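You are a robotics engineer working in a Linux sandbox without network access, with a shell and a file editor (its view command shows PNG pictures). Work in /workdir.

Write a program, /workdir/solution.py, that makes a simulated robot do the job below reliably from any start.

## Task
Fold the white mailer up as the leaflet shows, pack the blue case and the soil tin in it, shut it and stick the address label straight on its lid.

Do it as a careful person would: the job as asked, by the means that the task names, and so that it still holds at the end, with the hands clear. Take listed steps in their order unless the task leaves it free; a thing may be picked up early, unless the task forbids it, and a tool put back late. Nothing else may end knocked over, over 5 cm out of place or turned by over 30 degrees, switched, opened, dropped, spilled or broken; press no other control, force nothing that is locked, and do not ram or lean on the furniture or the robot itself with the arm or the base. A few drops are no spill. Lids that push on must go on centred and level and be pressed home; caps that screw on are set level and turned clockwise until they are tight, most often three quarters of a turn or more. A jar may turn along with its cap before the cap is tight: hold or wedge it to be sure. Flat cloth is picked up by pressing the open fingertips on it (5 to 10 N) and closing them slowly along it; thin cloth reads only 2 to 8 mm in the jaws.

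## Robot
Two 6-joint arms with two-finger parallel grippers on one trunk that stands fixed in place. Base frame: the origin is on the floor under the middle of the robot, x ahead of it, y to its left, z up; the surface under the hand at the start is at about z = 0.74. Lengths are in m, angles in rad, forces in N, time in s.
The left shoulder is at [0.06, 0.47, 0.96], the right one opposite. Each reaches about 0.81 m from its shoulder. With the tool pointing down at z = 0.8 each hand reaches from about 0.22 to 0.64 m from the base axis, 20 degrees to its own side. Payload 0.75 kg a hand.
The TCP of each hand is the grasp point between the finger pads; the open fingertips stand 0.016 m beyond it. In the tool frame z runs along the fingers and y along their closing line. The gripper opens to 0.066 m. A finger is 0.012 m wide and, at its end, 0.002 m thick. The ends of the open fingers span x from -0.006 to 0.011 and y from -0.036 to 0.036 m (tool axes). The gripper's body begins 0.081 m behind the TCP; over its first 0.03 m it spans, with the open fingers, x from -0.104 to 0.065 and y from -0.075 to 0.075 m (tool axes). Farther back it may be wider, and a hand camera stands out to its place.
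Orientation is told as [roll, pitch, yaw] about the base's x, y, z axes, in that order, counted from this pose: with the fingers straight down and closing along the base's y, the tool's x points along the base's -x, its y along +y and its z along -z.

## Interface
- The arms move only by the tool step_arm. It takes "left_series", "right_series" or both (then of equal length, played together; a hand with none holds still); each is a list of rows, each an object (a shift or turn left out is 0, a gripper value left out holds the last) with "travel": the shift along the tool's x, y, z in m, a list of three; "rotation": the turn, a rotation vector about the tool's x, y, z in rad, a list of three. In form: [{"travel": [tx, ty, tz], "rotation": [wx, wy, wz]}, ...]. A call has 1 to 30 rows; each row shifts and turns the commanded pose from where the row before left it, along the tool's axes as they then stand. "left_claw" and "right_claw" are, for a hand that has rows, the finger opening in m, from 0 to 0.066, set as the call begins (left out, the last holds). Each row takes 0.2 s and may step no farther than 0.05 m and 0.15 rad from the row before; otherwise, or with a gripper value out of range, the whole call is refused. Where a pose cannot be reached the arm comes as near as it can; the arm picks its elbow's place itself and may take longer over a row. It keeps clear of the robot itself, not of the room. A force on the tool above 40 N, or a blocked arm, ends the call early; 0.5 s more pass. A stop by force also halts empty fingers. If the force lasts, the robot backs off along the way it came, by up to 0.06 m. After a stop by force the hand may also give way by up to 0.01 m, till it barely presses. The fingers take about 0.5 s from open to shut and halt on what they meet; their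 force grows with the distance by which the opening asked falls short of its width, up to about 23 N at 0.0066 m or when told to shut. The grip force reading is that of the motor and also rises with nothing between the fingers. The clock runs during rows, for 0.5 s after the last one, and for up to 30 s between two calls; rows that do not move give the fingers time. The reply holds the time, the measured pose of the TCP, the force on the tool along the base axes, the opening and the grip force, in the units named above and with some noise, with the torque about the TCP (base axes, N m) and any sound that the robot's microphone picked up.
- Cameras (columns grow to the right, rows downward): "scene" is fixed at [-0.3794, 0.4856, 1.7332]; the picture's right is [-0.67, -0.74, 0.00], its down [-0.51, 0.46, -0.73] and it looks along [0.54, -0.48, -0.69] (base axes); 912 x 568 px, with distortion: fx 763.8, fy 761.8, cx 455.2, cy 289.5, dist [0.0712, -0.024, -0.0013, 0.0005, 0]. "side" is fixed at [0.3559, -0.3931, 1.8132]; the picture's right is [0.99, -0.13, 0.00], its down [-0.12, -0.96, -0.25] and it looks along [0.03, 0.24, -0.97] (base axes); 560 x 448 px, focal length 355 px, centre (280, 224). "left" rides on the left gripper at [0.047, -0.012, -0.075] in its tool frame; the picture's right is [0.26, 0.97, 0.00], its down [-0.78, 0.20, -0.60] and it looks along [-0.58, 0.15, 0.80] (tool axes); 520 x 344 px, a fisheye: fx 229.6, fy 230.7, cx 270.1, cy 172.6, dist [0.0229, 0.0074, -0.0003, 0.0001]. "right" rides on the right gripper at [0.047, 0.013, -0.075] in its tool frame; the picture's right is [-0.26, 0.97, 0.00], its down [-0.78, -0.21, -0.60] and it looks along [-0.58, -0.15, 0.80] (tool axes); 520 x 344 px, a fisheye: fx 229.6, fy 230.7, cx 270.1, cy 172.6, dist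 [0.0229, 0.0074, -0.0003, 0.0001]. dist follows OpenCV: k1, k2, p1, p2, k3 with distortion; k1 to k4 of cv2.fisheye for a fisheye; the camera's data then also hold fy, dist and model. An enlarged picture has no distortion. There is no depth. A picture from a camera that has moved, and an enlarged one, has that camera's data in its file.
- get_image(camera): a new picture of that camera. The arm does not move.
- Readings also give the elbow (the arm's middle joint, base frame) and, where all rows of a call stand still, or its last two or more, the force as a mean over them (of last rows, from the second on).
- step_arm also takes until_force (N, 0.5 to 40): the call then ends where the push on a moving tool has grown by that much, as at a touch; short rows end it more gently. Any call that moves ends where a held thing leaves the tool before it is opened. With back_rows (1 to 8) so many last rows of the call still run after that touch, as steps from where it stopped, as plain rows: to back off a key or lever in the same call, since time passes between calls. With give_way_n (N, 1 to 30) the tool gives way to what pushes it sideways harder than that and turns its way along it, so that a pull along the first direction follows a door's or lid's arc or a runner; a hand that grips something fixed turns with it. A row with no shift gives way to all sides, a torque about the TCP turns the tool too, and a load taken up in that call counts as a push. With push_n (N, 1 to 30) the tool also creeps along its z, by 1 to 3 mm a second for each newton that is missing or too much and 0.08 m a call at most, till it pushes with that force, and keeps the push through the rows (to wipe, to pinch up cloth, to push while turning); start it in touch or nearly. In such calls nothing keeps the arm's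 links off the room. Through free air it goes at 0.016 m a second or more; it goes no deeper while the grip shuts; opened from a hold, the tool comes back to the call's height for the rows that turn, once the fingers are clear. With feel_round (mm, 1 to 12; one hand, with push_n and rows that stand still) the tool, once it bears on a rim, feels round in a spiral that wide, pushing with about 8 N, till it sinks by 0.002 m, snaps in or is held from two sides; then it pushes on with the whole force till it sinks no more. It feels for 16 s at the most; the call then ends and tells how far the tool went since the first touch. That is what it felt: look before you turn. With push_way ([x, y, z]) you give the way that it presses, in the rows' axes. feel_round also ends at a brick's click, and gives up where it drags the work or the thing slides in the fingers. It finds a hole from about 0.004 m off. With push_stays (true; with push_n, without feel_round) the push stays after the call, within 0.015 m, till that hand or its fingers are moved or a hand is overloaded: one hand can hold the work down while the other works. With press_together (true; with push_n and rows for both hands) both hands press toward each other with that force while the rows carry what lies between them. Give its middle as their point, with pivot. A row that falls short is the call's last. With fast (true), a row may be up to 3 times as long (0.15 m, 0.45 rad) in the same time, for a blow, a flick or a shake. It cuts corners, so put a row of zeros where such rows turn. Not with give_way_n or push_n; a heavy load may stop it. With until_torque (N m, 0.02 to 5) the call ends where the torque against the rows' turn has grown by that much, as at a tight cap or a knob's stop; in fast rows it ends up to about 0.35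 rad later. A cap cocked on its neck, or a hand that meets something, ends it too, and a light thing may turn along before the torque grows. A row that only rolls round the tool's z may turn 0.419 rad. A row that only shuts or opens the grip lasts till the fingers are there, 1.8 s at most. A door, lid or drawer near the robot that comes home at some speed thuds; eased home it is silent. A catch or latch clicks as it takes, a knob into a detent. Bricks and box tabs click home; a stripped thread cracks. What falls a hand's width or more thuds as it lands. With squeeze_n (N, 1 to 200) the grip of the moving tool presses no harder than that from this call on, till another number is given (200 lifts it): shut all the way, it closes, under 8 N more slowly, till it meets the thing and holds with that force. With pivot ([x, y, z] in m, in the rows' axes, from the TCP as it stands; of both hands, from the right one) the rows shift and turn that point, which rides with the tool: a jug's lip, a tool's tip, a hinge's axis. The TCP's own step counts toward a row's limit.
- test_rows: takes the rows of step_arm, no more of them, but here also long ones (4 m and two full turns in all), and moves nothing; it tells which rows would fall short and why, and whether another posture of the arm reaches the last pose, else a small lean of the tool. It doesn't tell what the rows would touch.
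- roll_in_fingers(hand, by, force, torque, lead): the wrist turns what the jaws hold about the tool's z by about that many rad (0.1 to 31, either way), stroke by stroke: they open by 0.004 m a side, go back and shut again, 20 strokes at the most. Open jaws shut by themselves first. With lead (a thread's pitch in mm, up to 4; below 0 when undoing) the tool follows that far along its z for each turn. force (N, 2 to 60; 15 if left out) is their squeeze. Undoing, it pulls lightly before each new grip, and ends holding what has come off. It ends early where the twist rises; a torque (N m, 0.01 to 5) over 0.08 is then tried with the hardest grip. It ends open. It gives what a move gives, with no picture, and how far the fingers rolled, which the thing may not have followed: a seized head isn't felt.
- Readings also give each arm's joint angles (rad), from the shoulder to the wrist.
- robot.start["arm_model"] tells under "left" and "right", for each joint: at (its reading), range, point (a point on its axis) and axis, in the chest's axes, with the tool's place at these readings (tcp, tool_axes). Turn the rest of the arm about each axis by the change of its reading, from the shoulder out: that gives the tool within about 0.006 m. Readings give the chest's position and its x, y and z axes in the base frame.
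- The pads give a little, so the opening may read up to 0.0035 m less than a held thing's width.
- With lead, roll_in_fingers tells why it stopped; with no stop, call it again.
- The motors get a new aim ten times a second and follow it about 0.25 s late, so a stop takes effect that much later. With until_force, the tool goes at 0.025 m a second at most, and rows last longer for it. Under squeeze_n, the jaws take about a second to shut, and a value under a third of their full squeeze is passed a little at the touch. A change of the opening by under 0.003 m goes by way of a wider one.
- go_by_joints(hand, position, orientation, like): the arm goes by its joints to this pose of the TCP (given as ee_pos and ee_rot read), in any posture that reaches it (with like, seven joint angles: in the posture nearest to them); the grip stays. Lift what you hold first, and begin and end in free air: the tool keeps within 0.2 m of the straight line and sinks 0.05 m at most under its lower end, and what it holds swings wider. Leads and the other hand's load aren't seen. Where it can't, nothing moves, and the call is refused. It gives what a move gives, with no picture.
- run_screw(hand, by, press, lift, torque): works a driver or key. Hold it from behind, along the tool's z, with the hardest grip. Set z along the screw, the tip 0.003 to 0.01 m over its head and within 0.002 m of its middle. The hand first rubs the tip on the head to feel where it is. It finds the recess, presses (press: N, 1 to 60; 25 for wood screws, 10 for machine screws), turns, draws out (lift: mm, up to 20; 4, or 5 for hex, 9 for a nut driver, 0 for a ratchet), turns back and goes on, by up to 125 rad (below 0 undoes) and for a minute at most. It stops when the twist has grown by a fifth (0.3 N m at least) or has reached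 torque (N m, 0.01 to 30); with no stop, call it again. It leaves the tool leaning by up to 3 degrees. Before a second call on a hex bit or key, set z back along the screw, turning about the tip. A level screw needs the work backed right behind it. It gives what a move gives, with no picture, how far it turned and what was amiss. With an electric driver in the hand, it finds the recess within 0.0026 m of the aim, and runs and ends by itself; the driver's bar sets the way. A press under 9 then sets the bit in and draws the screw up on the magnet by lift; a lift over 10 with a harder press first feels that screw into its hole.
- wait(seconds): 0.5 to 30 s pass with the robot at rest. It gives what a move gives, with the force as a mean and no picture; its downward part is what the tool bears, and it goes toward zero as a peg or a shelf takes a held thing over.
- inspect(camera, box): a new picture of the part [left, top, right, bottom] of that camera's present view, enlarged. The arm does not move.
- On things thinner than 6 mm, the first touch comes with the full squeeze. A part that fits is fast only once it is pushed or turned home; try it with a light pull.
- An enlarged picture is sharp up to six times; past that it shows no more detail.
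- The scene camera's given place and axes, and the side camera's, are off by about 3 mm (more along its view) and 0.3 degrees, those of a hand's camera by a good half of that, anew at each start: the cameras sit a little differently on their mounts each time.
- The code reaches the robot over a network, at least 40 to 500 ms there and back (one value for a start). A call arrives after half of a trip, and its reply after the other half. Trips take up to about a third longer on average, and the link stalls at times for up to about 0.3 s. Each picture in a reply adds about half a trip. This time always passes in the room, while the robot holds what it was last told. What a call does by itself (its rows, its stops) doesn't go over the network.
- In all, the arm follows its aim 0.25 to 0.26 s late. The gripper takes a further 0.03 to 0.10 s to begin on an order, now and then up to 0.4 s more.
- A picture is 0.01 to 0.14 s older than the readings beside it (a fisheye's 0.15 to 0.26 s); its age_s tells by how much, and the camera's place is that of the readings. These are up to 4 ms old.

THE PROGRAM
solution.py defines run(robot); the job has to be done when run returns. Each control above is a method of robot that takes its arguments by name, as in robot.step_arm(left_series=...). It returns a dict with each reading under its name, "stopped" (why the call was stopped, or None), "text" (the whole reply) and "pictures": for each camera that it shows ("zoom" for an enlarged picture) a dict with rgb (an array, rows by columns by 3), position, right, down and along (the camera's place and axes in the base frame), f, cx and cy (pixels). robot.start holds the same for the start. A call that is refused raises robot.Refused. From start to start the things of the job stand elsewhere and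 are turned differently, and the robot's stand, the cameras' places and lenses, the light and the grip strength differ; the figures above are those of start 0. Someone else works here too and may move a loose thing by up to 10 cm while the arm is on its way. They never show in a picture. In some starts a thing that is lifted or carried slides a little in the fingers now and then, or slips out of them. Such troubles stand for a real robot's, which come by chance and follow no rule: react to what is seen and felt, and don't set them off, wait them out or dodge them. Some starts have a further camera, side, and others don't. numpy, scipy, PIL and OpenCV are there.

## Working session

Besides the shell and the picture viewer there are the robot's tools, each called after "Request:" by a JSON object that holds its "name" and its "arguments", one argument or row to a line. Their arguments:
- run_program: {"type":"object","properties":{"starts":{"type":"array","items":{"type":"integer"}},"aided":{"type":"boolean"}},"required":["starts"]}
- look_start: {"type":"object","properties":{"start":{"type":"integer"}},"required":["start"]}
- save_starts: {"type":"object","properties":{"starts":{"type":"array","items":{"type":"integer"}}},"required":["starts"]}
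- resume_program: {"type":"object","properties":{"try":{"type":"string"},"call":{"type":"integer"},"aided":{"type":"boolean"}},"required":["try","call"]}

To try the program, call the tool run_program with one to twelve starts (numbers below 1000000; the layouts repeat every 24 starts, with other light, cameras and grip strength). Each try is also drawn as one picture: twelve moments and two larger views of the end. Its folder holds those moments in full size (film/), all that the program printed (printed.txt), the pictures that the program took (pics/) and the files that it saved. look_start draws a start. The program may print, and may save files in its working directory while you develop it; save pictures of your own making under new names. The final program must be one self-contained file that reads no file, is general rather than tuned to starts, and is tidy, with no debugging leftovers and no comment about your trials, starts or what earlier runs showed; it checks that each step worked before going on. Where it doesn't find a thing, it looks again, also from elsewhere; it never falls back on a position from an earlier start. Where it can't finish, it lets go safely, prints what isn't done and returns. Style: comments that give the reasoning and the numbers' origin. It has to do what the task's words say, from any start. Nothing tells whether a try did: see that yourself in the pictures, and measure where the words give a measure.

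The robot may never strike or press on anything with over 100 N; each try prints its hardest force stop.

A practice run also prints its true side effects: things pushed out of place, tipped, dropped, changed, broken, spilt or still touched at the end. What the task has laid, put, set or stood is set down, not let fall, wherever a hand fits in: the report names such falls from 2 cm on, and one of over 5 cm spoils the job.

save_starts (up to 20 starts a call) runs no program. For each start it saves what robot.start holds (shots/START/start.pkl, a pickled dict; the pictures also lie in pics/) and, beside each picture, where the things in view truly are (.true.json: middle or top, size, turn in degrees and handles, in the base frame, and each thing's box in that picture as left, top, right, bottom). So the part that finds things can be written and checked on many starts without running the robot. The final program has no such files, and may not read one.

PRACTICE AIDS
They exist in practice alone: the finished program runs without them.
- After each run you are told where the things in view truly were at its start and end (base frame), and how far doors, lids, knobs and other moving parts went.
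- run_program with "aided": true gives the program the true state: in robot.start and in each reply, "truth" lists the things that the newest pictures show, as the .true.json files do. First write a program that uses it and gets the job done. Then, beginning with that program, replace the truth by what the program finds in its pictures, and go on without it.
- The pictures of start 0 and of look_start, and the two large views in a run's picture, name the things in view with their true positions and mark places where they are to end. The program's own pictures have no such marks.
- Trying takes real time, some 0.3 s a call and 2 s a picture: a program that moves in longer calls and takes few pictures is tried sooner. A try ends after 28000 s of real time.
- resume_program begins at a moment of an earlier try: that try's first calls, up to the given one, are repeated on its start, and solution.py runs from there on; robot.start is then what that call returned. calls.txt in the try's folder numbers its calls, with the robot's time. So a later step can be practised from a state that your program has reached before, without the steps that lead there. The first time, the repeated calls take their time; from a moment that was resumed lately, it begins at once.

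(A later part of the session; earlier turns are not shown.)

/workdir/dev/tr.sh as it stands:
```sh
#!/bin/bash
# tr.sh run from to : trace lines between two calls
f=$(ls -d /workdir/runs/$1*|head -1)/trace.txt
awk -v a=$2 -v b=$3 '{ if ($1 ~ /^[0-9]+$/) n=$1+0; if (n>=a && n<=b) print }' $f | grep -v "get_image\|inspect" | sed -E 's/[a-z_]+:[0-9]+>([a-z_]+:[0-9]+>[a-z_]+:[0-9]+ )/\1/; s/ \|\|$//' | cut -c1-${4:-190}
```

```bash
cd /workdir; cat dev/B.py | head -75; dev/tr.sh 079_start12 402 456
```

```text
from L import *
def M(t,k=.62): return k*np.radians(9+.42*t)
def overfold(b,h,n,big,toward,tw=0,to=168,dwell=1,t1=14,k=.28,down=13,rest=88,share=.6):
    c,out,L=FLAP(n); o=OTHER[h]; r=43; Rr=lambda t:upright(out,big,t,tw,toward); R=Rr(10); b.skip=(n,)
    lo={h:corner(R,out,50)}; e=c+out*(L+7); e[2]=ZT[h]-1.5
    b.go(**{h:[(e+65*Z,R),e+8*Z]},claw={h:50},pt=lo,push={h:(0,0,0)}); b.go(**{h:e},pt=lo,step=4,hold=1)
    def mv(P,t,g,f=1,**kw):
        a=np.radians(t); F=f*M(t,k)/r*1e3*(Z*np.cos(a)-out*np.sin(a)); lo={h:corner(R,out,g)}
        b.go(**{h:P,o:stay(b,o)},pt=lo,claw={h:g},push={h:F,o:-share*F*[1,1,0]-down*Z},ramp=True,**kw); b.show(f'{n}{t}',pt=lo)
    U=lambda t:c+out*(L*np.cos(np.radians(t))-9)+Z*max(ZT[h]-3,L*np.sin(np.radians(t))-11)
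    mv([U(t) for t in (10,20,30,40,50)],50,50,step=9)
    mv([U(60)]+arc(c,out,r,63,90),90,50,step=9)
    P=arc(c,out,r,90,130); mv([P[0]]+[(p,Rr(10+(t1-10)*(i+1)/len(P))) for i,p in enumerate(P)],130,26,step=12)
    mv(arc(c,out,r,130,to),to,26,step=12,hold=5*dwell)
    P=arc(c,out,r+2,to,80); mv(P,80,26,f=0,step=15)
    b.go(**{h:P[-1]+30*Z+12*out},pt={h:corner(R,out,26)},step=20); setA(b,**{n:rest}); b.skip=(); b.show('rest')
def swing(b,h,to=150,r=42,z=36,dwell=3):
    s=SG[h]; n=h[0].upper()+'FE'; b.skip=(n,)
    def P(f,up=0):
        Q=rz(s*f); return P3(b,h,s*90,-62,z+up)+Q@[s*r,0,0],Q@tool(-Z,Y,s*X)
    b.fly(**{h:P(0,45)},claw={h:30}); b.go(**{h:P(0)},step=15)
    b.go(**{h:P(0)},claw={h:0},hold=3); b.show('gripped',[h])
    for F in ((15,30,45),(60,75,90),(105,120,135,to)):
        b.go(**{h:[P(f) for f in F]},step=15,rstep=.14,hold=0 if F[-1]<to else 5*dwell); b.show('swung',[h])
    b.go(**{h:[P(f) for f in np.linspace(to,88,5)[1:]]},rstep=.14); setA(b,**{n:85})
    b.go(**{h:P(88)},claw={h:20},hold=1); b.go(**{h:P(88,55)}); b.skip=(); b.show('ear')
def stage1(b):
    parks(b); lift(b,'right','RBE',Y,-Y,0,12); b.reframe()
    lift(b,'right','RIW',Y,-Y); b.reframe(); park(b,'right')
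    lift(b,'left','LBE',Y,-Y,0,12); b.reframe(); lift(b,'left','LIW',Y,-Y); b.reframe(); park(b,'left')
    for h in ('right','left'):
        o=OTHER[h]; press(b,o,-SG[h]*72,20,22,flip=180); b.reframe()
        fold(b,h,h[0].upper()+'BE',Y,-Y,0,to=165,rest=85); park(b,h); unhold(b,o); park(b,o)
    drag(b,378,0,-90); parks(b); b.show('stage1')
def floor(b,h,x,y,F=12,gap=10):
    R=lean(90+90*SG[h],27,180); b.fly(**{h:((x+SG[h]*45,y,110),R)}); hold(b,h,(x,y),90+90*SG[h],27,180,gap=gap,F=F,up=75); b.reframe()
def leave(b,h): unhold(b,h,up=100); p,R=b.tip(h,TIP,True); b.go(**{h:(SG[h]*170,0,130)})
def stage2(b):
    b.fly(left=((-40,-80,120),tool(-Z,Y,-X)))
    lift(b,'left','FW',-X,-X); b.reframe(); b.go(left=(-70,-90,100))
    floor(b,'right',40,16,13)
    overfold(b,'left','FW',-X,-X,12); b.reframe()
    swing(b,'left'); b.go(left=(-170,-20,130)); leave(b,'right')
    floor(b,'left',-32,5); swing(b,'right'); b.go(right=(170,-20,130)); leave(b,'left'); b.show('stage2')
def earp(b,h,th,phi,r=38,e=40):
    s=SG[h]; W=rx(th)@ry(-s*phi)
    return P3(b,h,s*90,59,1.5)+W@[s*e,r,0]
def stage3(b,to=92,phi=112,k=.35):
    h,o='left','right'; R=pose(1,17,10); p=P3(b,o,32,0,3.5)
    b.fly(right=(p+[20,-20,95],R),claw={o:0}); b.go(right=p+8*Z); b.go(right=p,step=4,push={o:(0,0,-13)},hold=1); b.reframe(); b.show('holder')
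    crank2(b)
def Rt(t,f=83): return rx(t)@ry(f-90)@rx(-t)@pose(-1,0,min(-8+t,22+(t-30)*.1))
def crank2(b,to=86,phi=95):
    h,o='left','right'; b.skip=('LBE',)
    def F(t):
        ps=np.radians(t+45); return .25/.054*np.array([0,-np.sin(ps),np.cos(ps)])
    b.fly(left=((-120,60,120),Rt(0))); grip(b,h,earp(b,h,0,83,39,38),Rt(0),N=200,back=50)
    for T in ((6,12),(21,30),(40,50,60),(70,80,90)):
        f=F(T[-1]); setA(b,BW=T[0]-10)
        if T[0]==40: b.go(left=stay(b,h),claw={h:0},kw={'squeeze_n':11},hold=2); b.show('soft',[h])
        b.go(**{h:[(earp(b,h,t,83,38,37),Rt(t)) for t in T],o:stay(b,o)},step=6,push={h:f,o:-.7*f*[0,1,0]-13*Z},ramp=True); b.show('crank')
    setA(b,BW=to); t=90
    for i in range(3):
        if hasattr(b,'dry'): break
        e=to-ang(b,'back wall')
        if abs(e)<1.5: break
        t+=e; b.go(left=earp(b,h,t,83,38,37),step=4,hold=1); b.show('trim',[h])
    b.go(left=stay(b,h),claw={h:0},kw={'squeeze_n':200},hold=2); b.show('firm',[h])
    p=stay(b,o); b.go(right=[p+10*Z,p+[12,-5,66],p+[130,-15,76]],push={o:(0,0,0)}); b.show('alone')
    p,R=b.tip(h,TIP,True); c=np.array([-90,59,0])
    b.go(left=[(c+rz(f)@(p-c),rz(f)@R) for f in (phi-83,)],push={h:(0,0,-6)},hold=2,ramp=True); b.show('twisted'); b.reframe()
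def ears2(b):
    for h in ('left','right'):
        o=OTHER[h]; floor(b,o,SG[o]*25,50,gap=30); swing(b,h); b.fly(**{h:((SG[h]*170,-10,130),lean(90+90*SG[h],20,180))}); leave(b,o)
def pass1(b,h,y=-18):
   LOOK 369 -12 -105 err [-1.6 -2.8 -0.2] lBE=84(89) agree 174/188 cpu 0.2
== 402 t616 lift the front wall
   way 0
403 t620 approach:972>fly:888 |l -43 -89 39 e -1 -1 -3 F -2 0 1 g66.1
   LOOK 368 -12 -105 err [-2.5 -2.9 -0.1] agree 224/250 cpu 0.2
406 t623 approach:976>arrive:858 |l -42 -89 40 e 0 -1 -2 F 2 3 -2 g66.1
407 t624 approach:976>arrive:862 |l -41 -89 42 e 1 -1 1 F 2 3 -1 g66.1
408 t625 prise:1056 |l -44 -89 6 e -2 -1 0 F -1 0 2 g66.1
409 t627 prise:1057 |l -44 -89 2 e -2 0 1 F -7 -7 19 g65.1
410 t629 prise:1058 |l -44 -86 3 e -2 -2 1 F -7 -8 19 g60.5 || box 371 -10 -105
411 t632 prise:1059 |l -44 -80 20 e -2 -1 1 F -3 -6 18 g57.7 || FW=37
412 t633 prise:1061 |l -43 -79 23 e -1 0 1 F 3 5 0 g65.8 || box 375 -13 -105 FW=14
413 t636 prise:1062 |l -40 -89 57 e 2 -1 1 F 1 3 -1 g65.8
414 t638 withdraw:931>fly:888 |l -209 -21 172 e 1 -1 2 F 1 2 0 g65.8
   LOOK 373 -16 -105 err [-1.4 -2.8 -0.2] FW=12(14) agree 173/187 cpu 0.2
== 415 t638 fold the front wall
   way 0
416 t643 approach:972>fly:888 |r 35 16 76 e 0 0 1 F 2 -1 0 g10.1
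417 t645 approach:972>fly:888 |l -35 -97 69 e 1 0 0 F 0 0 2 g50.0
   LOOK 373 -15 -105 err [-1.9 -2.  -0.2] agree 305/325 cpu 0.3
421 t648 approach:976>arrive:858 |r 34 16 76 e -1 0 1 F 2 -2 1 g10.1 |l -36 -97 69 e 0 1 0 F 2 3 -1 g50.0
422 t650 fold_over:1089>press:1014 |r 35 19 15 e 0 3 1 F 2 1 1 g10.1
423 t651 fold_over:1089>press:1015 |r 39 16 3 e 4 0 -2 F 9 -3 21 g10.1
424 t652 fold_over:1090>press:1014 |r 38 16 3 e 4 0 -2 F 9 -3 22 g10.1 |l -36 -98 18 e 0 -1 1 F 0 0 1 g50.0
425 t654 fold_over:1090>press:1015 |r 38 16 3 e 4 0 -2 F 9 -2 20 g10.1 |l -34 -96 10 e 2 1 2 F -2 -2 2 g50.0
426 t657 fold_over:1092>push:1084 |r 37 19 5 e 3 3 -1 F -1 4 8 g9.8 |l -38 -62 40 e -2 0 -1 F -1 -4 -3 g50.8 || box 383 -13 -109 FW=49
427 t659 fold_over:1093>push:1084 |r 37 19 4 e 3 3 -1 F 2 4 6 g9.5 |l -42 -27 54 e -6 7 2 F -3 -6 -1 g50.4 || box 389 -14 -113 FW=79
428 t660 fold_over:1095>push:1084 |r 37 17 4 e 2 1 -2 F 0 2 6 g9.8 |l -40 -14 45 e -4 6 2 F -1 -6 4 g26.9 || box 393 -15 -115 FW=104
429 t662 fold_over:1096>push:1084 |r 37 17 4 e 2 1 -2 F 2 3 8 g9.8 |l -41 -10 34 e -5 2 -3 F -3 -6 4 g26.9 || FW=115
430 t678 fold_over:1098>wait:854 |r 37 17 4 e 2 1 -2 F 0 3 7 g9.8 |l -41 -8 33 e -5 4 -3 F -1 -5 3 g26.9 || FW=118
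431 t680 fold_over:1099>push:1084 |r 37 17 4 e 2 1 -2 F 1 0 6 g9.8 |l -36 -58 48 e 0 -1 -1 F 2 3 -1 g26.6 || FW=69
432 t681 fold_front:1112>fold_over:1101 |r 37 17 4 e 2 1 -2 F 2 1 8 g9.8 |l -37 -71 88 e -1 -2 -1 F 1 3 -2 g26.6
433 t683 fold_over:1102>lift:1019 |r 34 17 81 e -1 1 0 F 1 0 -1 g10.1
434 t685 withdraw:931>fly:888 |r 209 16 170 e -1 0 0 F -2 2 -1 g10.1
435 t688 withdraw:931>fly:888 |l -211 -22 171 e -1 -2 1 F 2 3 -1 g26.6
   LOOK 392 -17 -115 err [-1.6 -2.5 -0.1] FW=68(69) agree 188/202 cpu 0.1
== 436 t688 fold the front wall #2
   way 0
437 t691 approach:972>fly:888 |r 34 17 77 e 0 1 2 F 3 -1 0 g10.1
438 t694 approach:972>fly:888 |l -36 -64 112 e 0 2 3 F -2 -3 0 g50.4
   LOOK 392 -17 -115 err [-1.7 -2.1 -0.1] agree 322/348 cpu 0.4
442 t696 approach:976>arrive:858 |r 34 17 76 e -1 1 0 F 0 0 0 g10.1 |l -36 -67 108 e 0 -1 -1 F 0 1 0 g50.4
443 t698 approach:976>arrive:862 |l -37 -67 109 e -1 -1 -1 F 0 0 -1 g50.4
444 t699 fold_over:1089>press:1014 |r 34 16 15 e 0 0 1 F 2 -1 1 g10.1
445 t700 fold_over:1089>press:1015 |r 38 15 4 e 3 -1 -2 F 9 -4 22 g10.1
446 t702 fold_over:1090>press:1014 |r 37 14 4 e 3 -2 -2 F 9 -3 20 g10.1 |l -36 -65 59 e 1 1 1 F 0 1 1 g50.4
447 t703 fold_over:1090>press:1015 |r 37 15 4 e 3 -1 -2 F 9 -4 20 g10.1 |l -36 -65 50 e 1 1 1 F 0 1 1 g50.4
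448 t705 fold_over:1093>push:1084 |r 36 15 4 e 1 -1 -2 F -1 2 6 g10.1 |l -40 -29 56 e -3 5 3 F -1 -6 2 g50.8 || box 395 -14 -116 FW=97
449 t707 fold_over:1095>push:1084 |r 36 15 4 e 2 -1 -2 F -1 1 6 g10.1 |l -42 -14 44 e -6 6 1 F -1 -5 3 g25.9 || box 397 -14 -117 FW=130
450 t708 fold_over:1096>push:1084 |r 36 15 4 e 2 -1 -2 F -5 4 7 g10.1 |l -42 -7 38 e -6 5 1 F -1 -6 8 g26.2 || rFE=-11 FW=140 lFE=-11
451 t724 fold_over:1098>wait:854 |r 38 15 4 e 3 -1 -2 F -4 3 7 g10.1 |l -42 -6 37 e -6 6 0 F 0 -4 8 g26.2 || rFE=-14 lFE=-14
452 t726 fold_over:1099>push:1084 |r 37 15 4 e 3 -1 -2 F 8 -3 20 g10.1 |l -35 -58 47 e 1 -1 -2 F 1 4 0 g25.9 || rFE=-0 FW=84 lFE=-0
453 t727 fold_front:1112>fold_over:1101 |r 37 15 4 e 3 -1 -2 F 7 -3 20 g10.1 |l -36 -70 88 e 0 -1 -1 F 2 3 -1 g25.9
454 t729 fold_over:1102>lift:1019 |r 34 17 81 e 0 1 0 F 0 0 -3 g10.1
455 t731 withdraw:931>fly:888 |r 210 16 171 e 0 0 1 F -2 0 0 g10.1
456 t734 withdraw:931>fly:888 |l -211 -22 170 e -1 -2 0 F 0 0 -2 g25.9
```

```bash
cd /workdir; dev/tr.sh 079_start8 210 365 200 | grep -v "arrive:86\|press:1014"
```

```text
   LOOK 360 -83 -71 err [ 8. -0. -0.] FW=12(14) agree 152/203 cpu 0.2
== 210 t302 fold the front wall
   way 1
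211 t307 approach:972>fly:888 |l -33 14 77 e 1 -2 1 F -4 0 1 g10.4
212 t309 approach:972>fly:888 |r 37 -97 68 e 0 1 0 F -1 2 1 g50.0
   LOOK 360 -83 -71 err [ 8.3  0.3 -0. ] agree 216/238 cpu 0.3
216 t311 approach:976>arrive:858 |r 36 -99 69 e 0 -1 0 F -1 2 -2 g50.0 |l -35 16 74 e 0 0 -2 F 4 1 -2 g10.4
220 t315 fold_over:1089>press:1015 |l -35 15 5 e -1 -1 -1 F -11 -4 22 g10.4
222 t318 fold_over:1090>press:1015 |r 35 -97 8 e -1 0 0 F 0 -1 1 g50.0 |l -35 15 5 e 0 -1 -1 F -11 -3 22 g10.4
223 t320 fold_over:1092>push:1084 |r 35 -63 40 e -1 -1 -1 F 2 -6 -3 g50.8 |l -37 18 5 e -2 2 -1 F 5 3 10 g10.4 || box 356 -82 -69 FW=52
224 t322 fold_over:1093>push:1084 |r 36 -31 53 e 0 2 1 F 1 -5 1 g50.6 |l -35 19 5 e -1 3 0 F -7 4 19 g10.4 || box 358 -83 -68 FW=87
225 t324 fold_over:1095>push:1084 |r 38 -16 44 e 2 4 1 F 0 -5 3 g26.0 |l -35 19 5 e 0 3 0 F -4 3 18 g10.4 || FW=123
226 t325 fold_over:1096>push:1084 |r 38 -7 38 e 1 5 1 F 1 -6 7 g25.6 |l -35 19 5 e -1 3 0 F 7 5 9 g10.4 || lFE=-4 FW=137 rFE=-4
227 t341 fold_over:1098>wait:854 |r 37 -6 37 e 1 6 0 F 0 -5 5 g26.0 |l -36 19 5 e -1 3 0 F 4 5 9 g10.4 || lFE=-8 FW=139 rFE=-8
228 t342 fold_over:1099>push:1084 |r 35 -57 48 e -1 0 -1 F 0 3 -2 g25.6 |l -35 19 5 e -1 3 0 F -6 0 21 g10.4 || box 359 -83 -67 lFE=-1 FW=82 rFE=-1
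229 t343 fold_front:1112>fold_over:1101 |r 37 -70 87 e 1 -1 -2 F -1 1 -1 g25.6 |l -35 19 5 e -1 3 -1 F -7 0 22 g10.4
230 t345 fold_over:1102>lift:1019 |l -35 17 79 e -1 1 -2 F 0 0 -1 g10.4
231 t347 withdraw:931>fly:888 |r 211 -18 172 e 1 2 2 F -1 -1 -1 g25.6
232 t350 withdraw:931>fly:888 |l -211 16 170 e -1 0 0 F 3 0 0 g10.4
   LOOK 366 -81 -68 err [ 8.   0.8 -0.2] FW=75(82) agree 151/157 cpu 0.2 WRONG
== 233 t350 fold the left front ear
234 t354 approach:972>fly:888 |r 132 0 65 e 0 0 0 F 1 -3 1 g19.6
235 t356 approach:972>fly:888 |l -134 0 62 e -2 0 -3 F -3 0 1 g20.4
   LOOK 367 -82 -68 err [ 8.6  0.5 -0.2] agree 209/287 cpu 0.2
239 t358 approach:976>arrive:858 |r 132 0 65 e 0 0 0 F 0 -3 1 g19.6 |l -133 0 63 e -1 0 -2 F -2 0 1 g20.4
242 t361 slide:1708>press:1015 |r 134 -4 5 e 1 -4 0 F 4 -9 13 g19.2 |l -135 -2 4 e -3 -2 -1 F -9 -2 14 g20.4
243 t364 make_room:1738>slide:1715 |r 65 -78 6 e 2 1 1 F 4 4 6 g19.8 |l -161 63 3 e -1 1 -1 F -4 -5 11 g20.6 || box 339 -46 -93
244 t366 make_room:1738>slide:1718 |r 63 -79 5 e 2 2 0 F 7 -2 15 g19.6 |l -162 72 4 e -3 10 -1 F 1 1 0 g20.4 || box 340 -44 -94
245 t367 make_room:1738>slide:1719 |r 61 -80 65 e -2 -1 0 F 1 -1 -2 g19.6 |l -163 75 63 e -1 3 -1 F 0 1 -2 g20.4
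   LOOK 348 -43 -95 err [ 8.7 -0.2 -0.3] agree 214/260 cpu 0.2
249 t369 approach:972>fly:888 |r 132 0 63 e -1 0 -2 F 2 -3 1 g19.6
250 t370 approach:972>fly:888 |l -132 0 64 e 0 0 -1 F 2 3 -1 g20.4
   LOOK 348 -43 -94 err [ 8.9 -0.2 -0.2] agree 195/249 cpu 0.3
254 t372 approach:976>arrive:858 |r 132 0 65 e 0 0 0 F -2 2 -1 g19.6 |l -132 -1 64 e 0 -1 -1 F 2 2 -2 g20.4
256 t374 slide:1708>press:1015 |r 134 -1 5 e 2 -1 0 F 4 -4 15 g19.4 |l -136 -3 3 e -4 -3 -2 F -10 -7 15 g20.4
257 t376 make_room:1738>slide:1715 |r 132 -19 5 e 3 2 1 F 1 5 6 g19.6 |l -137 5 4 e -2 0 -1 F -2 -4 9 g20.6 || box 336 -42 -99
258 t377 make_room:1738>slide:1718 |r 132 -20 5 e 6 3 0 F 15 1 20 g19.6 |l -137 5 4 e -5 0 -1 F -6 -6 11 g20.4
259 t379 make_room:1738>slide:1719 |r 129 -22 65 e -3 -2 0 F 2 0 -2 g19.6 |l -136 5 63 e 1 0 -1 F -1 1 -2 g20.4
   LOOK 344 -42 -99 err [8.9 0.1 0. ] agree 202/250 cpu 0.3
263 t382 withdraw:931>fly:888 |r 210 -4 173 e 0 0 3 F -2 2 0 g19.6
264 t384 withdraw:931>fly:888 |l -210 -4 171 e 0 -1 1 F 2 3 0 g20.4
== 264 t384 slid to 344 -42 -99 cpu 4
   way 0
265 t386 approach:972>fly:888 |r 19 48 76 e -1 -2 0 F 2 -2 1 g29.6
266 t388 approach:972>fly:888 |l -132 -62 86 e 0 0 0 F -2 -1 0 g30.4
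   LOOK 344 -42 -99 err [ 8.3  0.5 -0. ] agree 237/269 cpu 0.3
270 t390 approach:976>arrive:858 |r 19 49 75 e 0 -1 -1 F 0 0 0 g29.6 |l -133 -63 85 e -1 -1 -1 F 0 1 2 g30.4
274 t394 fold_front_ear:1123>press:1015 |r 22 49 6 e 3 -1 1 F 10 -4 24 g29.6
275 t396 fold_front_ear:1124>grasp:1024 |r 22 49 6 e 2 -1 1 F 9 -6 24 g29.6 |l -133 -63 36 e -1 -1 0 F 0 1 1 g30.4
276 t397 fold_front_ear:1124>grasp:1025 |r 22 49 6 e 2 -1 1 F 9 -4 23 g29.6 |l -133 -61 35 e -1 1 -1 F 0 2 2 g2.0 || FW=88
277 t404 fold_front_ear:1125 |r 21 49 6 e 2 -1 1 F 7 -3 22 g29.6 |l -54 -38 36 e 0 3 0 F 4 4 -4 g1.8 || lFE=150
278 t405 fold_front_ear:1125 |r 21 49 6 e 1 -1 1 F 7 -4 23 g29.6 |l -54 -38 36 e 0 3 0 F 3 5 -5 g1.8
279 t408 fold_front_ear:1126 |r 21 49 6 e 1 -1 1 F 7 -4 22 g29.6 |l -93 -16 36 e -2 4 0 F 4 5 0 g1.8 || lFE=88
280 t409 fold_front_ear:1127 |r 21 49 6 e 1 -1 1 F 8 -4 23 g29.6 |l -90 -20 36 e 1 0 0 F -2 -1 0 g19.8 || lFE=86 FW=83
281 t410 fold_front_ear:1129>lift:1019 |r 21 50 6 e 1 0 1 F 8 -3 23 g29.6 |l -92 -19 91 e 0 1 0 F 0 0 -2 g19.8
282 t412 fold_front_ear:1130>lift:1019 |r 20 49 105 e 0 -1 -1 F 2 0 -2 g29.6
283 t414 withdraw:931>fly:888 |r 210 19 171 e 0 -1 1 F -2 1 -1 g29.6
284 t416 withdraw:931>fly:888 |l -211 -21 169 e -1 -1 -1 F 2 3 -1 g19.8
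   LOOK 343 -40 -99 err [ 8.5  0.7 -0.1] lFE=87(86) agree 188/205 cpu 0.2
== 285 t416 fold the right front ear
   way 0
286 t420 approach:972>fly:888 |l -19 49 77 e 1 -1 2 F -2 -2 1 g29.8
287 t423 approach:972>fly:888 |r 132 -62 86 e 0 0 0 F 4 -1 0 g29.6
   LOOK 344 -41 -99 err [ 9.   0.5 -0.2] agree 242/289 cpu 0.3 WRONG
291 t424 approach:976>arrive:858 |r 132 -62 85 e 0 0 -1 F -3 1 -1 g29.6 |l -18 48 75 e 1 -2 0 F 3 4 -2 g29.8
294 t428 fold_front_ear:1123>press:1015 |l -24 50 5 e -4 0 -1 F -4 -4 19 g29.8
295 t429 fold_front_ear:1124>grasp:1024 |r 133 -61 36 e 1 1 0 F 0 0 1 g29.6 |l -24 50 5 e -4 0 -1 F -4 -4 19 g29.8
296 t430 fold_front_ear:1124>grasp:1025 |r 133 -54 36 e 1 8 0 F 3 4 0 g2.2 |l -24 49 5 e -4 -1 -1 F -4 -5 19 g29.8 || FW=86
297 t437 fold_front_ear:1125 |r 54 -32 37 e 0 9 1 F 2 3 0 g2.0 |l -23 49 5 e -4 -1 -1 F -3 -4 19 g29.8 || rFE=150
298 t438 fold_front_ear:1125 |r 54 -32 37 e 0 9 1 F 2 3 1 g2.0 |l -23 49 5 e -4 -1 -1 F -5 -4 19 g29.8
299 t441 fold_front_ear:1126 |r 93 -9 37 e 2 11 1 F -4 6 0 g1.8 |l -23 49 5 e -3 -1 -1 F -5 -4 20 g29.8 || rFE=87
300 t442 fold_front_ear:1127 |r 93 -20 35 e 2 0 -1 F 1 0 1 g19.8 |l -23 50 5 e -3 0 -1 F -3 -3 19 g29.8 || FW=83
301 t443 fold_front_ear:1129>lift:1019 |r 93 -21 89 e 1 0 -2 F 0 0 -2 g19.8 |l -23 50 5 e -3 0 -1 F -4 -3 19 g29.8
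302 t444 fold_front_ear:1130>lift:1019 |l -21 49 106 e -1 -1 1 F 0 1 -2 g29.8
303 t446 withdraw:931>fly:888 |r 210 -20 170 e 0 0 0 F -2 1 -1 g19.8
304 t449 withdraw:931>fly:888 |l -211 20 172 e -1 0 2 F 1 3 0 g29.8
   LOOK 343 -41 -100 err [ 8.1  1.1 -0. ] rFE=85(86) agree 169/220 cpu 0.1
== 305 t449 roll one side wall
   way 0
306 t456 approach:972>fly:888 |r 33 0 89 e 1 0 1 F 2 0 1 g0.0
307 t462 approach:972>fly:888 |l -116 101 112 e -16 -4 24 F -3 -5 0 g35.8
308 t465 approach:972>fly:888 |l -102 104 88 e -1 -1 0 F -4 -5 -1 g35.8
   LOOK 344 -41 -100 err [ 8.9  0.4 -0. ] agree 306/360 cpu 0.3
312 t466 approach:976>arrive:858 |r 31 0 88 e -1 0 0 F 0 0 2 g0.0 |l -101 104 89 e -1 0 1 F -4 -4 0 g35.8
314 t469 raise_back:1155>press:1015 |r 36 -1 5 e 4 -1 1 F 12 -4 27 g0.0
315 t470 raise_back:1156>grasp:1024 |r 36 0 5 e 4 0 1 F 12 -3 28 g0.0 |l -96 94 30 e -2 -3 -8 F -2 -2 1 g35.8
316 t471 raise_back:1156>grasp:1025 |r 35 0 5 e 3 0 2 F 9 -3 25 g0.0 |l -97 94 28 e -2 -4 -10 F 4 6 -2 g1.8 || box 335 -40 -100 lBE=84
317 t472 raise_back:1161>crank:1150 |r 33 0 5 e 1 0 1 F 9 -7 26 g0.0 |l -99 86 35 e -4 -3 -11 F 2 9 -6 g1.8 || box 335 -39 -99 BW=11
318 t474 raise_back:1161>crank:1150 |r 32 -1 5 e 0 -1 2 F 8 -4 24 g0.0 |l -99 73 43 e -5 -1 -10 F 2 7 -6 g1.8 || BW=29
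319 t475 roll_first:1242>raise_back:1159 |r 32 -1 5 e 0 -1 2 F 9 -6 24 g0.0 |l -99 72 43 e -5 -1 -10 F 2 7 -6 g2.2
320 t478 raise_back:1161>crank:1150 |r 29 -4 5 e -3 -4 1 F 2 -6 24 g0.0 |l -106 54 45 e -12 8 -9 F 0 9 -3 g3.2 || box 329 -34 -94 BW=37
321 t480 raise_back:1161>crank:1150 |r 29 -4 5 e -3 -4 1 F 4 -7 23 g0.0 |l -103 39 45 e -9 15 4 F -4 4 17 g3.8 || lBE=87 BW=54
   LOOK 339 -33 -95 err [10.3  1.1 -0.8] BW=55(54) agree 115/146 cpu 0.3 WRONG
323 t483 roll_first:1242>raise_back:1169 |r 33 7 5 e -5 -5 2 F 1 -8 22 g0.0 |l -101 22 31 e -7 5 -3 F 3 7 -2 g2.6 || box 325 -31 -89 lBE=81 BW=88
   LOOK 332 -30 -89 err [ 7.5  0.6 -0.2] BW=89(88) agree 122/138 cpu 0.2
325 t484 roll_first:1242>raise_back:1171 |r 37 1 5 e -6 -5 2 F 4 -8 22 g0.0 |l -95 26 31 e -6 5 -3 F 0 6 0 g2.0 || rFE=86
326 t486 roll_first:1242>raise_back:1173 |r 172 -9 83 e -1 0 -1 F -3 1 -2 g0.0 |l -88 16 31 e 2 -5 -3 F 2 3 0 g1.8 || box 317 -41 -88 lBE=78
327 t488 roll_first:1242>raise_back:1175 |l -74 21 31 e 8 -1 -4 F -4 -2 9 g1.8 || box 320 -45 -90 lBE=92
328 t489 approach:972>fly:888 |r 198 -13 85 e 0 0 0 F 0 -3 1 g49.8 |l -74 21 31 e 8 -1 -4 F -4 -2 9 g1.8
   LOOK 328 -45 -90 err [ 8.5 -0.  -0. ] agree 175/214 cpu 0.3
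   SETBACK the mailer has moved
331 t491 back_off:1847>let_go:1233 |l -81 30 30 e 7 5 0 F -4 -1 0 g16.0 || tilt18 lFE=92 lBE=86 BW=43
332 t492 back_off:1847>let_go:1234 |l -86 0 77 e 1 1 -2 F 3 0 -1 g16.0 || box 314 -52 -83 tilt28 lFE=83 FW=77
333 t498 back_off:1851>fly:888 |r 305 1 192 e 0 1 2 F 0 0 -1 g49.8 || tilt28
334 t505 back_off:1851>fly:888 |l -395 4 194 e 0 1 4 F 1 2 0 g16.0 || box 324 -52 -82 tilt42
   LOOK 314 -53 -82 err [-9.7 -1.   0.1] BW=-0(42?) rO=5(0) lO=8(0) agree 510/794 cpu 3.4 WRONG
== 339 t505 roll one side wall #2
   way 1
340 t516 approach:972>fly:888 |l -24 3 89 e 8 3 1 F -4 -1 1 g0.0 || box 316 -53 -82 tilt34 BW=41
341 t522 approach:972>fly:888 |r 101 103 88 e 1 -1 0 F 3 -4 0 g35.8 || tilt34
   LOOK 324 -52 -82 FAILED err [ 8.3  1.2 -0.3] agree 191/1318 cpu 3.0 WRONG
353 t527 approach:976>arrive:858 |r 102 102 83 e 1 -3 -5 F -2 4 -1 g35.8 |l -31 -1 86 e 1 -1 -3 F 4 2 -2 g0.0 || box 313 -53 -82 tilt30
357 t531 raise_back:1155>press:1015 |l -34 -3 9 e -2 -3 5 F -8 -1 15 g0.0
   >> left hand out of reach, approached as far as the arm can: row 1 (row 1: the arm would meet the robot's body; short by 0.014 m and 0.017 rad)
   SETBACK left hand out of reach, approached as far as the arm can: row 1 (row 1: the arm would meet the robot's body; short by 0.014 m and 0.017 rad)
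358 t532 back_off:1847>let_go:1233 |r 101 105 89 e 0 0 0 F 0 1 -2 g49.8
359 t534 back_off:1847>let_go:1234 |r 107 114 143 e -1 1 0 F 0 0 -1 g49.8
360 t535 back_off:1847>let_go:1233 |l -32 1 9 e 2 4 1 F -3 -1 1 g14.0
361 t536 back_off:1847>let_go:1234 |l -49 -12 55 e 1 0 -6 F 4 2 -2 g14.0
362 t542 back_off:1851>fly:888 |r 296 -26 192 e 0 1 2 F -1 3 0 g49.8
363 t548 back_off:1851>fly:888 |l -396 66 188 e 1 -5 -2 F 1 2 0 g14.0
364 t549 fly:890>take_aim:896 |l -400 66 189 e -3 -5 -1 F 0 0 -1 g14.0
   LOOK 312 -54 -82 err [ 7.6  0.8 -0. ] BW=41(41) rO=1(0) lO=-1(-0) agree 176/199 cpu 0.3
== 365 t549 roll one side wall #3
END calls 365 t 549 pics 118 lFE=83 rI=11 FW=77 lI=10 rBE=88 rFE=86 lBE=86 BW=41
```

```bash
cd /workdir; dev/tr.sh 079_start12 542 647 200 | grep -v "arrive:86\|press:1014\|slide:"; sed -n 60,75p dev/fold.py
```

```text
   LOOK 337 -10 -92 err [-1.  -2.3 -0.2] rFE=88(86) agree 160/183 cpu 0.1
== 542 t868 roll one side wall
   way 0
543 t875 approach:972>fly:888 |r 30 1 90 e -2 1 2 F 3 -1 0 g0.0
544 t882 approach:972>fly:888 |l -121 95 110 e -21 -10 22 F -4 -3 0 g36.0
545 t884 approach:972>fly:888 |l -103 104 88 e -2 0 0 F -2 -2 0 g36.0
   LOOK 337 -10 -92 err [-0.9 -1.9 -0.1] agree 336/376 cpu 0.3
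549 t887 approach:976>arrive:858 |r 32 -1 88 e 0 -1 -1 F 0 0 1 g0.0 |l -101 105 88 e -1 1 0 F -3 -4 1 g36.0
551 t890 raise_back:1155>press:1015 |r 37 -2 2 e 5 -2 -1 F 11 -5 23 g0.0
552 t891 raise_back:1156>grasp:1024 |r 37 -2 2 e 5 -2 -1 F 11 -4 23 g0.0 |l -96 95 38 e -1 -2 0 F 0 0 1 g36.0
553 t893 raise_back:1156>grasp:1025 |r 37 -1 2 e 5 -1 -1 F 8 -4 23 g0.0 |l -95 95 37 e 0 -2 -1 F -2 -5 0 g1.8 || lBE=83
554 t894 raise_back:1161>crank:1150 |r 36 -1 2 e 4 -1 -1 F 10 -6 22 g0.0 |l -95 88 44 e -1 -1 -2 F 1 6 -2 g1.8 || BW=11
555 t896 raise_back:1161>crank:1150 |r 35 0 3 e 3 0 -1 F 7 -6 23 g0.0 |l -96 73 51 e -1 -1 -2 F 0 5 0 g1.8 || box 339 -5 -92 BW=29
556 t897 roll_first:1242>raise_back:1159 |r 35 -1 3 e 3 -1 -1 F 8 -7 23 g0.0 |l -96 73 51 e -1 -1 -2 F 2 7 0 g2.4
557 t900 raise_back:1161>crank:1150 |r 33 -2 3 e 1 -2 -1 F 5 -5 20 g0.0 |l -101 53 53 e -7 7 0 F 1 8 1 g2.8 || box 336 -3 -89 BW=41
558 t902 raise_back:1161>crank:1150 |r 33 -2 2 e 1 -2 -1 F 5 -7 20 g0.0 |l -98 21 40 e -3 -2 -1 F -3 0 11 g3.2 || BW=76 lBE=86
   LOOK 335 -5 -89 err [-1.2 -2.  -0.1] BW=76(76) agree 162/174 cpu 0.2
560 t904 roll_first:1242>raise_back:1169 |r 37 -1 2 e 0 -2 -1 F 4 -8 21 g0.0 |l -95 22 32 e 0 5 -2 F -1 4 3 g2.4 || BW=87 lBE=81
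   >> left hand out of reach, approached as far as the arm can: row 4 (row 4: the arm would meet the robot's body; short by 0.004 m and 0.017 rad)
   SETBACK left hand out of reach, approached as far as the arm can: row 4 (row 4: the arm would meet the robot's body; short by 0.004 m and 0.017 rad)
561 t906 back_off:1847>let_go:1233 |r 33 -1 5 e -5 0 3 F 0 -1 2 g13.6
562 t907 back_off:1847>let_go:1234 |r 53 -10 54 e 0 1 0 F -2 1 -2 g14.0
563 t909 back_off:1847>let_go:1233 |l -90 15 33 e 4 -4 1 F -2 -1 1 g16.4 || tilt15 BW=38
564 t910 back_off:1847>let_go:1234 |l -91 -12 78 e 5 -6 -2 F 2 2 -2 g16.4 || box 331 -5 -87 tilt6 FW=82
565 t917 back_off:1851>fly:888 |r 345 -12 191 e 0 0 1 F -1 1 1 g14.0
566 t923 back_off:1851>fly:888 |l -350 -3 191 e 4 -4 1 F 2 2 1 g16.4
567 t924 fly:890>take_aim:896 |l -357 0 192 e -2 -2 2 F -1 -3 -1 g16.4
   LOOK 329 -8 -87 err [-1.4 -2.8 -0.1] BW=38(38) rO=1(0) lO=-1(0) agree 98/115 cpu 0.4
== 568 t924 roll one side wall #2
569 t932 approach:972>fly:888 |r 133 -1 64 e 1 -1 0 F 2 -2 1 g19.9
570 t936 approach:972>fly:888 |l -130 3 64 e 2 3 -1 F -2 -2 1 g20.6
   LOOK 329 -8 -87 err [-2.  -2.5 -0. ] agree 214/240 cpu 0.3
574 t938 approach:976>arrive:858 |r 133 0 65 e 0 0 0 F -2 3 -1 g19.9 |l -131 2 63 e 1 2 -1 F 3 2 -1 g20.6
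   LOOK 352 5 -97 err [-1.5 -2.4 -0.2] agree 255/289 cpu 0.3
584 t952 withdraw:931>fly:888 |r 211 -12 170 e 1 1 0 F -1 1 -1 g19.9
585 t954 withdraw:931>fly:888 |l -211 5 170 e -1 0 0 F 2 3 0 g20.6
== 585 t954 slid to 352 5 -97 cpu 3
   way 0
586 t961 approach:972>fly:888 |r 69 6 109 e 37 6 21 F 2 -1 1 g0.0
587 t964 approach:972>fly:888 |r 31 -1 90 e -1 -1 1 F 3 -1 1 g0.0
588 t971 approach:972>fly:888 |l -136 47 112 e -36 -1 12 F -1 -2 0 g36.4
589 t974 approach:972>fly:888 |l -98 50 101 e 2 3 1 F -3 -3 0 g36.4
   LOOK 353 5 -97 err [-0.7 -2.6 -0.1] agree 319/381 cpu 0.4
593 t977 approach:976>arrive:858 |r 33 0 88 e 1 0 -1 F 0 -1 0 g0.0 |l -101 47 99 e 0 -1 -2 F 2 3 -2 g36.4
597 t982 raise_back:1155>press:1015 |r 36 -3 3 e 4 -3 -1 F 8 -3 22 g0.0
598 t983 raise_back:1156>grasp:1024 |r 35 -3 3 e 3 -3 -1 F 9 -3 23 g0.0 |l -95 67 56 e -1 0 1 F -2 -2 1 g36.4
599 t985 raise_back:1156>grasp:1025 |r 35 -3 3 e 3 -3 -1 F 8 -3 21 g0.0 |l -95 68 56 e 0 2 1 F -2 -3 1 g1.8 || lBE=83
600 t986 roll_first:1242>raise_back:1159 |r 35 -2 2 e 3 -2 -1 F 8 -3 22 g0.0 |l -95 69 56 e 0 2 1 F 1 1 6 g2.4
601 t988 raise_back:1161>crank:1150 |r 35 -2 2 e 3 -2 -1 F 7 -6 21 g0.0 |l -94 43 54 e 0 -3 0 F 0 4 1 g2.4 || BW=61
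602 t991 raise_back:1161>crank:1150 |r 34 -2 2 e 2 -2 -1 F 8 -7 23 g0.0 |l -95 20 39 e 0 -4 -2 F -1 2 6 g2.4 || BW=88
   LOOK 353 5 -97 err [-1.1 -2.9 -0.3] BW=87(88) agree 134/147 cpu 0.2
604 t993 roll_first:1242>raise_back:1171 |r 35 -2 2 e 2 -2 -1 F 6 -6 22 g0.0 |l -94 20 39 e 0 -4 -3 F -2 -1 4 g1.8
605 t996 roll_first:1242>raise_back:1173 |r 163 -14 84 e 1 1 1 F -3 1 -1 g0.0 |l -94 20 39 e 0 -3 -2 F -3 0 5 g1.8
606 t997 roll_first:1242>raise_back:1175 |l -86 19 39 e 0 -4 -3 F -2 -1 6 g1.8 || lBE=95
607 t999 approach:972>fly:888 |r 197 -13 86 e -1 0 1 F 0 0 -2 g49.3 |l -86 19 39 e 0 -4 -3 F -2 -3 7 g1.8
   LOOK 354 6 -97 err [-0.7 -2.3 -0.2] agree 194/224 cpu 0.2
610 t1001 approach:976>arrive:858 |r 198 -14 85 e 1 -1 0 F 2 -1 0 g49.3 |l -85 18 39 e 1 -4 -3 F -3 -2 7 g1.8
612 t1004 roll:1198>press:1015 |r 198 -13 7 e 0 0 1 F 1 -1 0 g49.3 |l -85 18 39 e 1 -4 -3 F -2 -1 7 g1.8
613 t1007 roll_first:1243>roll:1199 |r 156 -13 53 e 4 1 -2 F 3 -1 0 g50.0 |l -86 19 39 e -1 -3 -3 F -3 -2 8 g1.8 || box 356 10 -97 rR=14 rO=3 rI=48
614 t1009 roll_first:1243>roll:1200 |r 72 -13 103 e 1 1 0 F 5 0 1 g49.7 |l -86 19 39 e -1 -3 -3 F -2 -1 8 g1.8 || rR=12 rO=62 rI=51
615 t1012 roll_first:1243>roll:1201 |r 31 -12 82 e -3 2 3 F 3 -2 3 g31.5 |l -86 19 39 e 0 -3 -3 F -3 -2 8 g1.8 || rO=89 rI=67 rFE=89
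616 t1015 roll_first:1243>roll:1202 |r 184 -12 147 e 0 1 0 F -2 2 0 g31.8 |l -86 19 39 e 0 -3 -3 F -2 -1 8 g1.8 || rI=34
617 t1016 roll_first:1243>roll:1203 |r 189 -12 69 e 2 0 -1 F -1 1 2 g65.8 |l -86 19 39 e 0 -3 -3 F -2 -2 7 g1.8 || rR=1 rO=44
618 t1019 roll_first:1243>roll:1204 |r 83 -10 64 e 1 1 1 F 5 -2 3 g65.5 |l -86 19 39 e 0 -3 -3 F -2 -2 8 g1.8 || rR=12 rO=90 rI=66 rBE=90
619 t1020 roll_first:1243>roll:1206 |r 75 -11 53 e 0 1 2 F 4 -1 3 g57.4 |l -86 19 39 e 0 -3 -3 F -1 -2 8 g1.8 || rI=84
620 t1022 roll_first:1243>roll:1206 |r 74 -11 44 e -1 2 3 F 3 -1 2 g51.4 |l -86 20 39 e 0 -3 -3 F -2 -2 8 g1.8 || rI=101
621 t1023 roll_first:1243>roll:1206 |r 76 -12 34 e -2 1 2 F 3 -1 3 g43.7 |l -86 20 39 e 0 -3 -3 F -1 -1 8 g1.8 || rO=88 rI=120
622 t1024 roll_first:1243>roll:1206 |r 76 -13 22 e -3 -1 2 F 2 -1 2 g37.8 |l -85 19 39 e 0 -3 -3 F -1 -1 7 g1.8 || rR=10 rO=90 rI=133
623 t1025 roll_first:1243>roll:1206 |r 78 -13 13 e -4 0 3 F -3 0 4 g32.5 |l -86 19 38 e 0 -3 -3 F -1 -2 8 g1.8 || rR=18
624 t1027 roll_first:1243>roll:1207 |r 89 -12 8 e 1 1 -3 F -4 2 0 g8.0 |l -86 20 38 e 0 -2 -3 F -1 -1 6 g1.8 || rR=57 rI=122
625 t1028 roll_first:1243>roll:1210 |r 89 -13 9 e 1 0 -2 F 0 -1 0 g8.8 |l -86 20 38 e 0 -2 -3 F -2 -1 8 g1.8
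626 t1031 roll_first:1243>roll:1211 |r 89 -14 2 e 0 -2 -5 F -6 2 10 g8.8 |l -86 20 38 e 0 -2 -3 F -1 0 7 g1.8 || rR=61 rI=119
627 t1032 roll_first:1243>roll:1212 |r 88 -14 8 e -1 -1 -2 F -1 0 -3 g14.0 |l -85 19 38 e 1 -3 -3 F -1 -1 7 g1.8 || rR=55
628 t1034 roll_first:1243>roll:1213 |r 89 -14 8 e 0 -1 -1 F -4 1 -2 g22.4 |l -85 19 38 e 1 -3 -3 F -1 -1 7 g1.8 || rR=52
629 t1035 roll_first:1243>roll:1214 |r 89 -13 70 e 0 0 -3 F 0 -1 -1 g22.0 |l -84 19 38 e 1 -3 -3 F 0 1 4 g1.8 || box 358 5 -96 tilt1 rR=33 rO=75 rI=75 rBE=88
630 t1036 roll_first:1243>roll:1217 |r 88 -13 71 e 0 0 1 F -3 2 0 g2.1 |l -84 19 38 e 1 -3 -3 F 0 0 6 g1.8 || rO=55 rFE=86 rBE=86
631 t1038 roll_first:1243>roll:1218 |r 87 -14 62 e -1 -2 1 F -1 1 14 g2.4 |l -84 19 38 e 1 -3 -4 F 0 1 6 g1.8 || rR=35 rI=83 rFE=94
632 t1040 roll_first:1243>roll:1219 |r 88 -13 73 e 0 0 -2 F 0 0 -2 g2.1 |l -84 19 38 e 1 -3 -4 F 0 -1 7 g1.8 || rR=33 rO=52 rI=75 rFE=86
633 t1041 roll_first:1243>roll:1217 |r 88 -27 69 e 0 -1 -1 F -3 1 -2 g2.1 |l -84 19 38 e 2 -3 -4 F 0 -1 6 g1.8 || rI=78 BW=89
634 t1043 roll_first:1243>roll:1218 |r 86 -29 61 e -2 -4 1 F 0 -1 21 g2.4 |l -84 19 38 e 1 -3 -4 F 1 0 6 g1.8 || rR=36 rO=54 rI=84 rFE=96 FW=84
635 t1044 roll_first:1243>roll:1219 |r 89 -25 74 e 1 1 -2 F -1 0 -2 g2.1 |l -84 19 38 e 2 -4 -4 F 0 -1 7 g1.8 || rR=33 rO=51 rI=75 rFE=86
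636 t1046 roll_first:1243>roll:1217 |r 88 19 71 e 0 -2 -1 F 0 0 1 g2.1 |l -84 19 38 e 2 -4 -4 F -1 0 6 g1.8 || rI=78
637 t1048 roll_first:1243>roll:1218 |r 86 17 62 e -2 -4 0 F -3 0 18 g2.1 |l -84 19 38 e 1 -3 -4 F 0 0 6 g1.8 || box 359 5 -95 rR=36 rO=54 rI=84 rFE=96 lBE=93
638 t1049 roll_first:1243>roll:1219 |r 89 20 75 e 1 -1 -3 F 0 -1 0 g2.1 |l -84 19 38 e 1 -4 -4 F -1 -1 7 g1.8 || rR=34 rO=49 rI=76 rFE=86
639 t1050 roll_first:1244>let_go:1233 |l -89 21 40 e -3 -1 -1 F 3 1 -2 g28.0 || BW=55 lBE=89
640 t1052 roll_first:1244>let_go:1234 |l -85 -7 94 e -1 -1 -1 F 2 1 -2 g28.0 || rI=74
641 t1054 withdraw:931>fly:888 |r 209 20 169 e -1 0 -1 F -1 2 -1 g2.1 || rI=72 BW=46
642 t1056 withdraw:931>fly:888 |l -211 -6 172 e -1 0 2 F 1 2 -1 g28.0
   LOOK 362 3 -94 err [ 4.4 -2.   1.7] BW=99(46?) rO=66(50) lO=1(1?) agree 182/374 cpu 3.2 WRONG
== 647 t1056 roll one side wall #3
END calls 647 t 1056 pics 210 rR=32 rO=50 rI=72 rFE=86 rBE=85 FW=85 BW=46 lBE=89 lI=9 lFE=86
    R0=upright(out,big,t0,tw0,toward); hi={h:corner(R0,-out,gap)}; p=c+out*(L-gap+3); p[2]=ZT[h]
    b.go(**{h:[(p+65*Z,R0),p+25*Z]},claw={h:gap},pt=hi,push={h:(0,0,0)})
    b.go(**{h:p+4*Z},pt=hi,step=12)
    b.go(**{h:p},pt=hi,step=2,push={h:(0,0,-11)},hold=1)
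    hi={h:corner(R0,-out,gap-9)};dry=hasattr(b,'dry')
    b.go(**{h:p},pt=hi,step=2,claw={h:gap-(9 if dry else 26)},hold=4,kw={'squeeze_n':6.5}); g=b.arm[h].gap
    b.arm[h].claw=g
    b.go(**{h:(p,upright(out,big,t0-angle,tw1,toward))},pt=hi,rstep=.1); b.show(f'up {n} g{g:.1f}',H,hi); ok=b.arm[h].gap>gap-20
    p,R=b.tip(h,TIP,True)
    b.go(**{h:p+3*Z},push={h:(0,0,0)},claw={h:min(66,b.arm[h].gap+8)},hold=1,kw={'squeeze_n':200})
    b.go(**{h:[p+3*Z-25*R[:,2]+10*Z,(p+55*Z,R0)]},step=15)
    if hasattr(b,'dry'): b.A[n]=12
    return ok
def hold(b,h,p,az,tilt,flip=0,gap=40,F=10,up=70):
    R=lean(az,tilt,flip); k={h:corner(R,R[:,1],gap)*[1,0,1]}; p=np.array([*p,ZT[h]])
    b.go(**{h:[(p+up*Z,R),p+8*Z]},claw={h:gap},pt=k,push={h:(0,0,0)})
```

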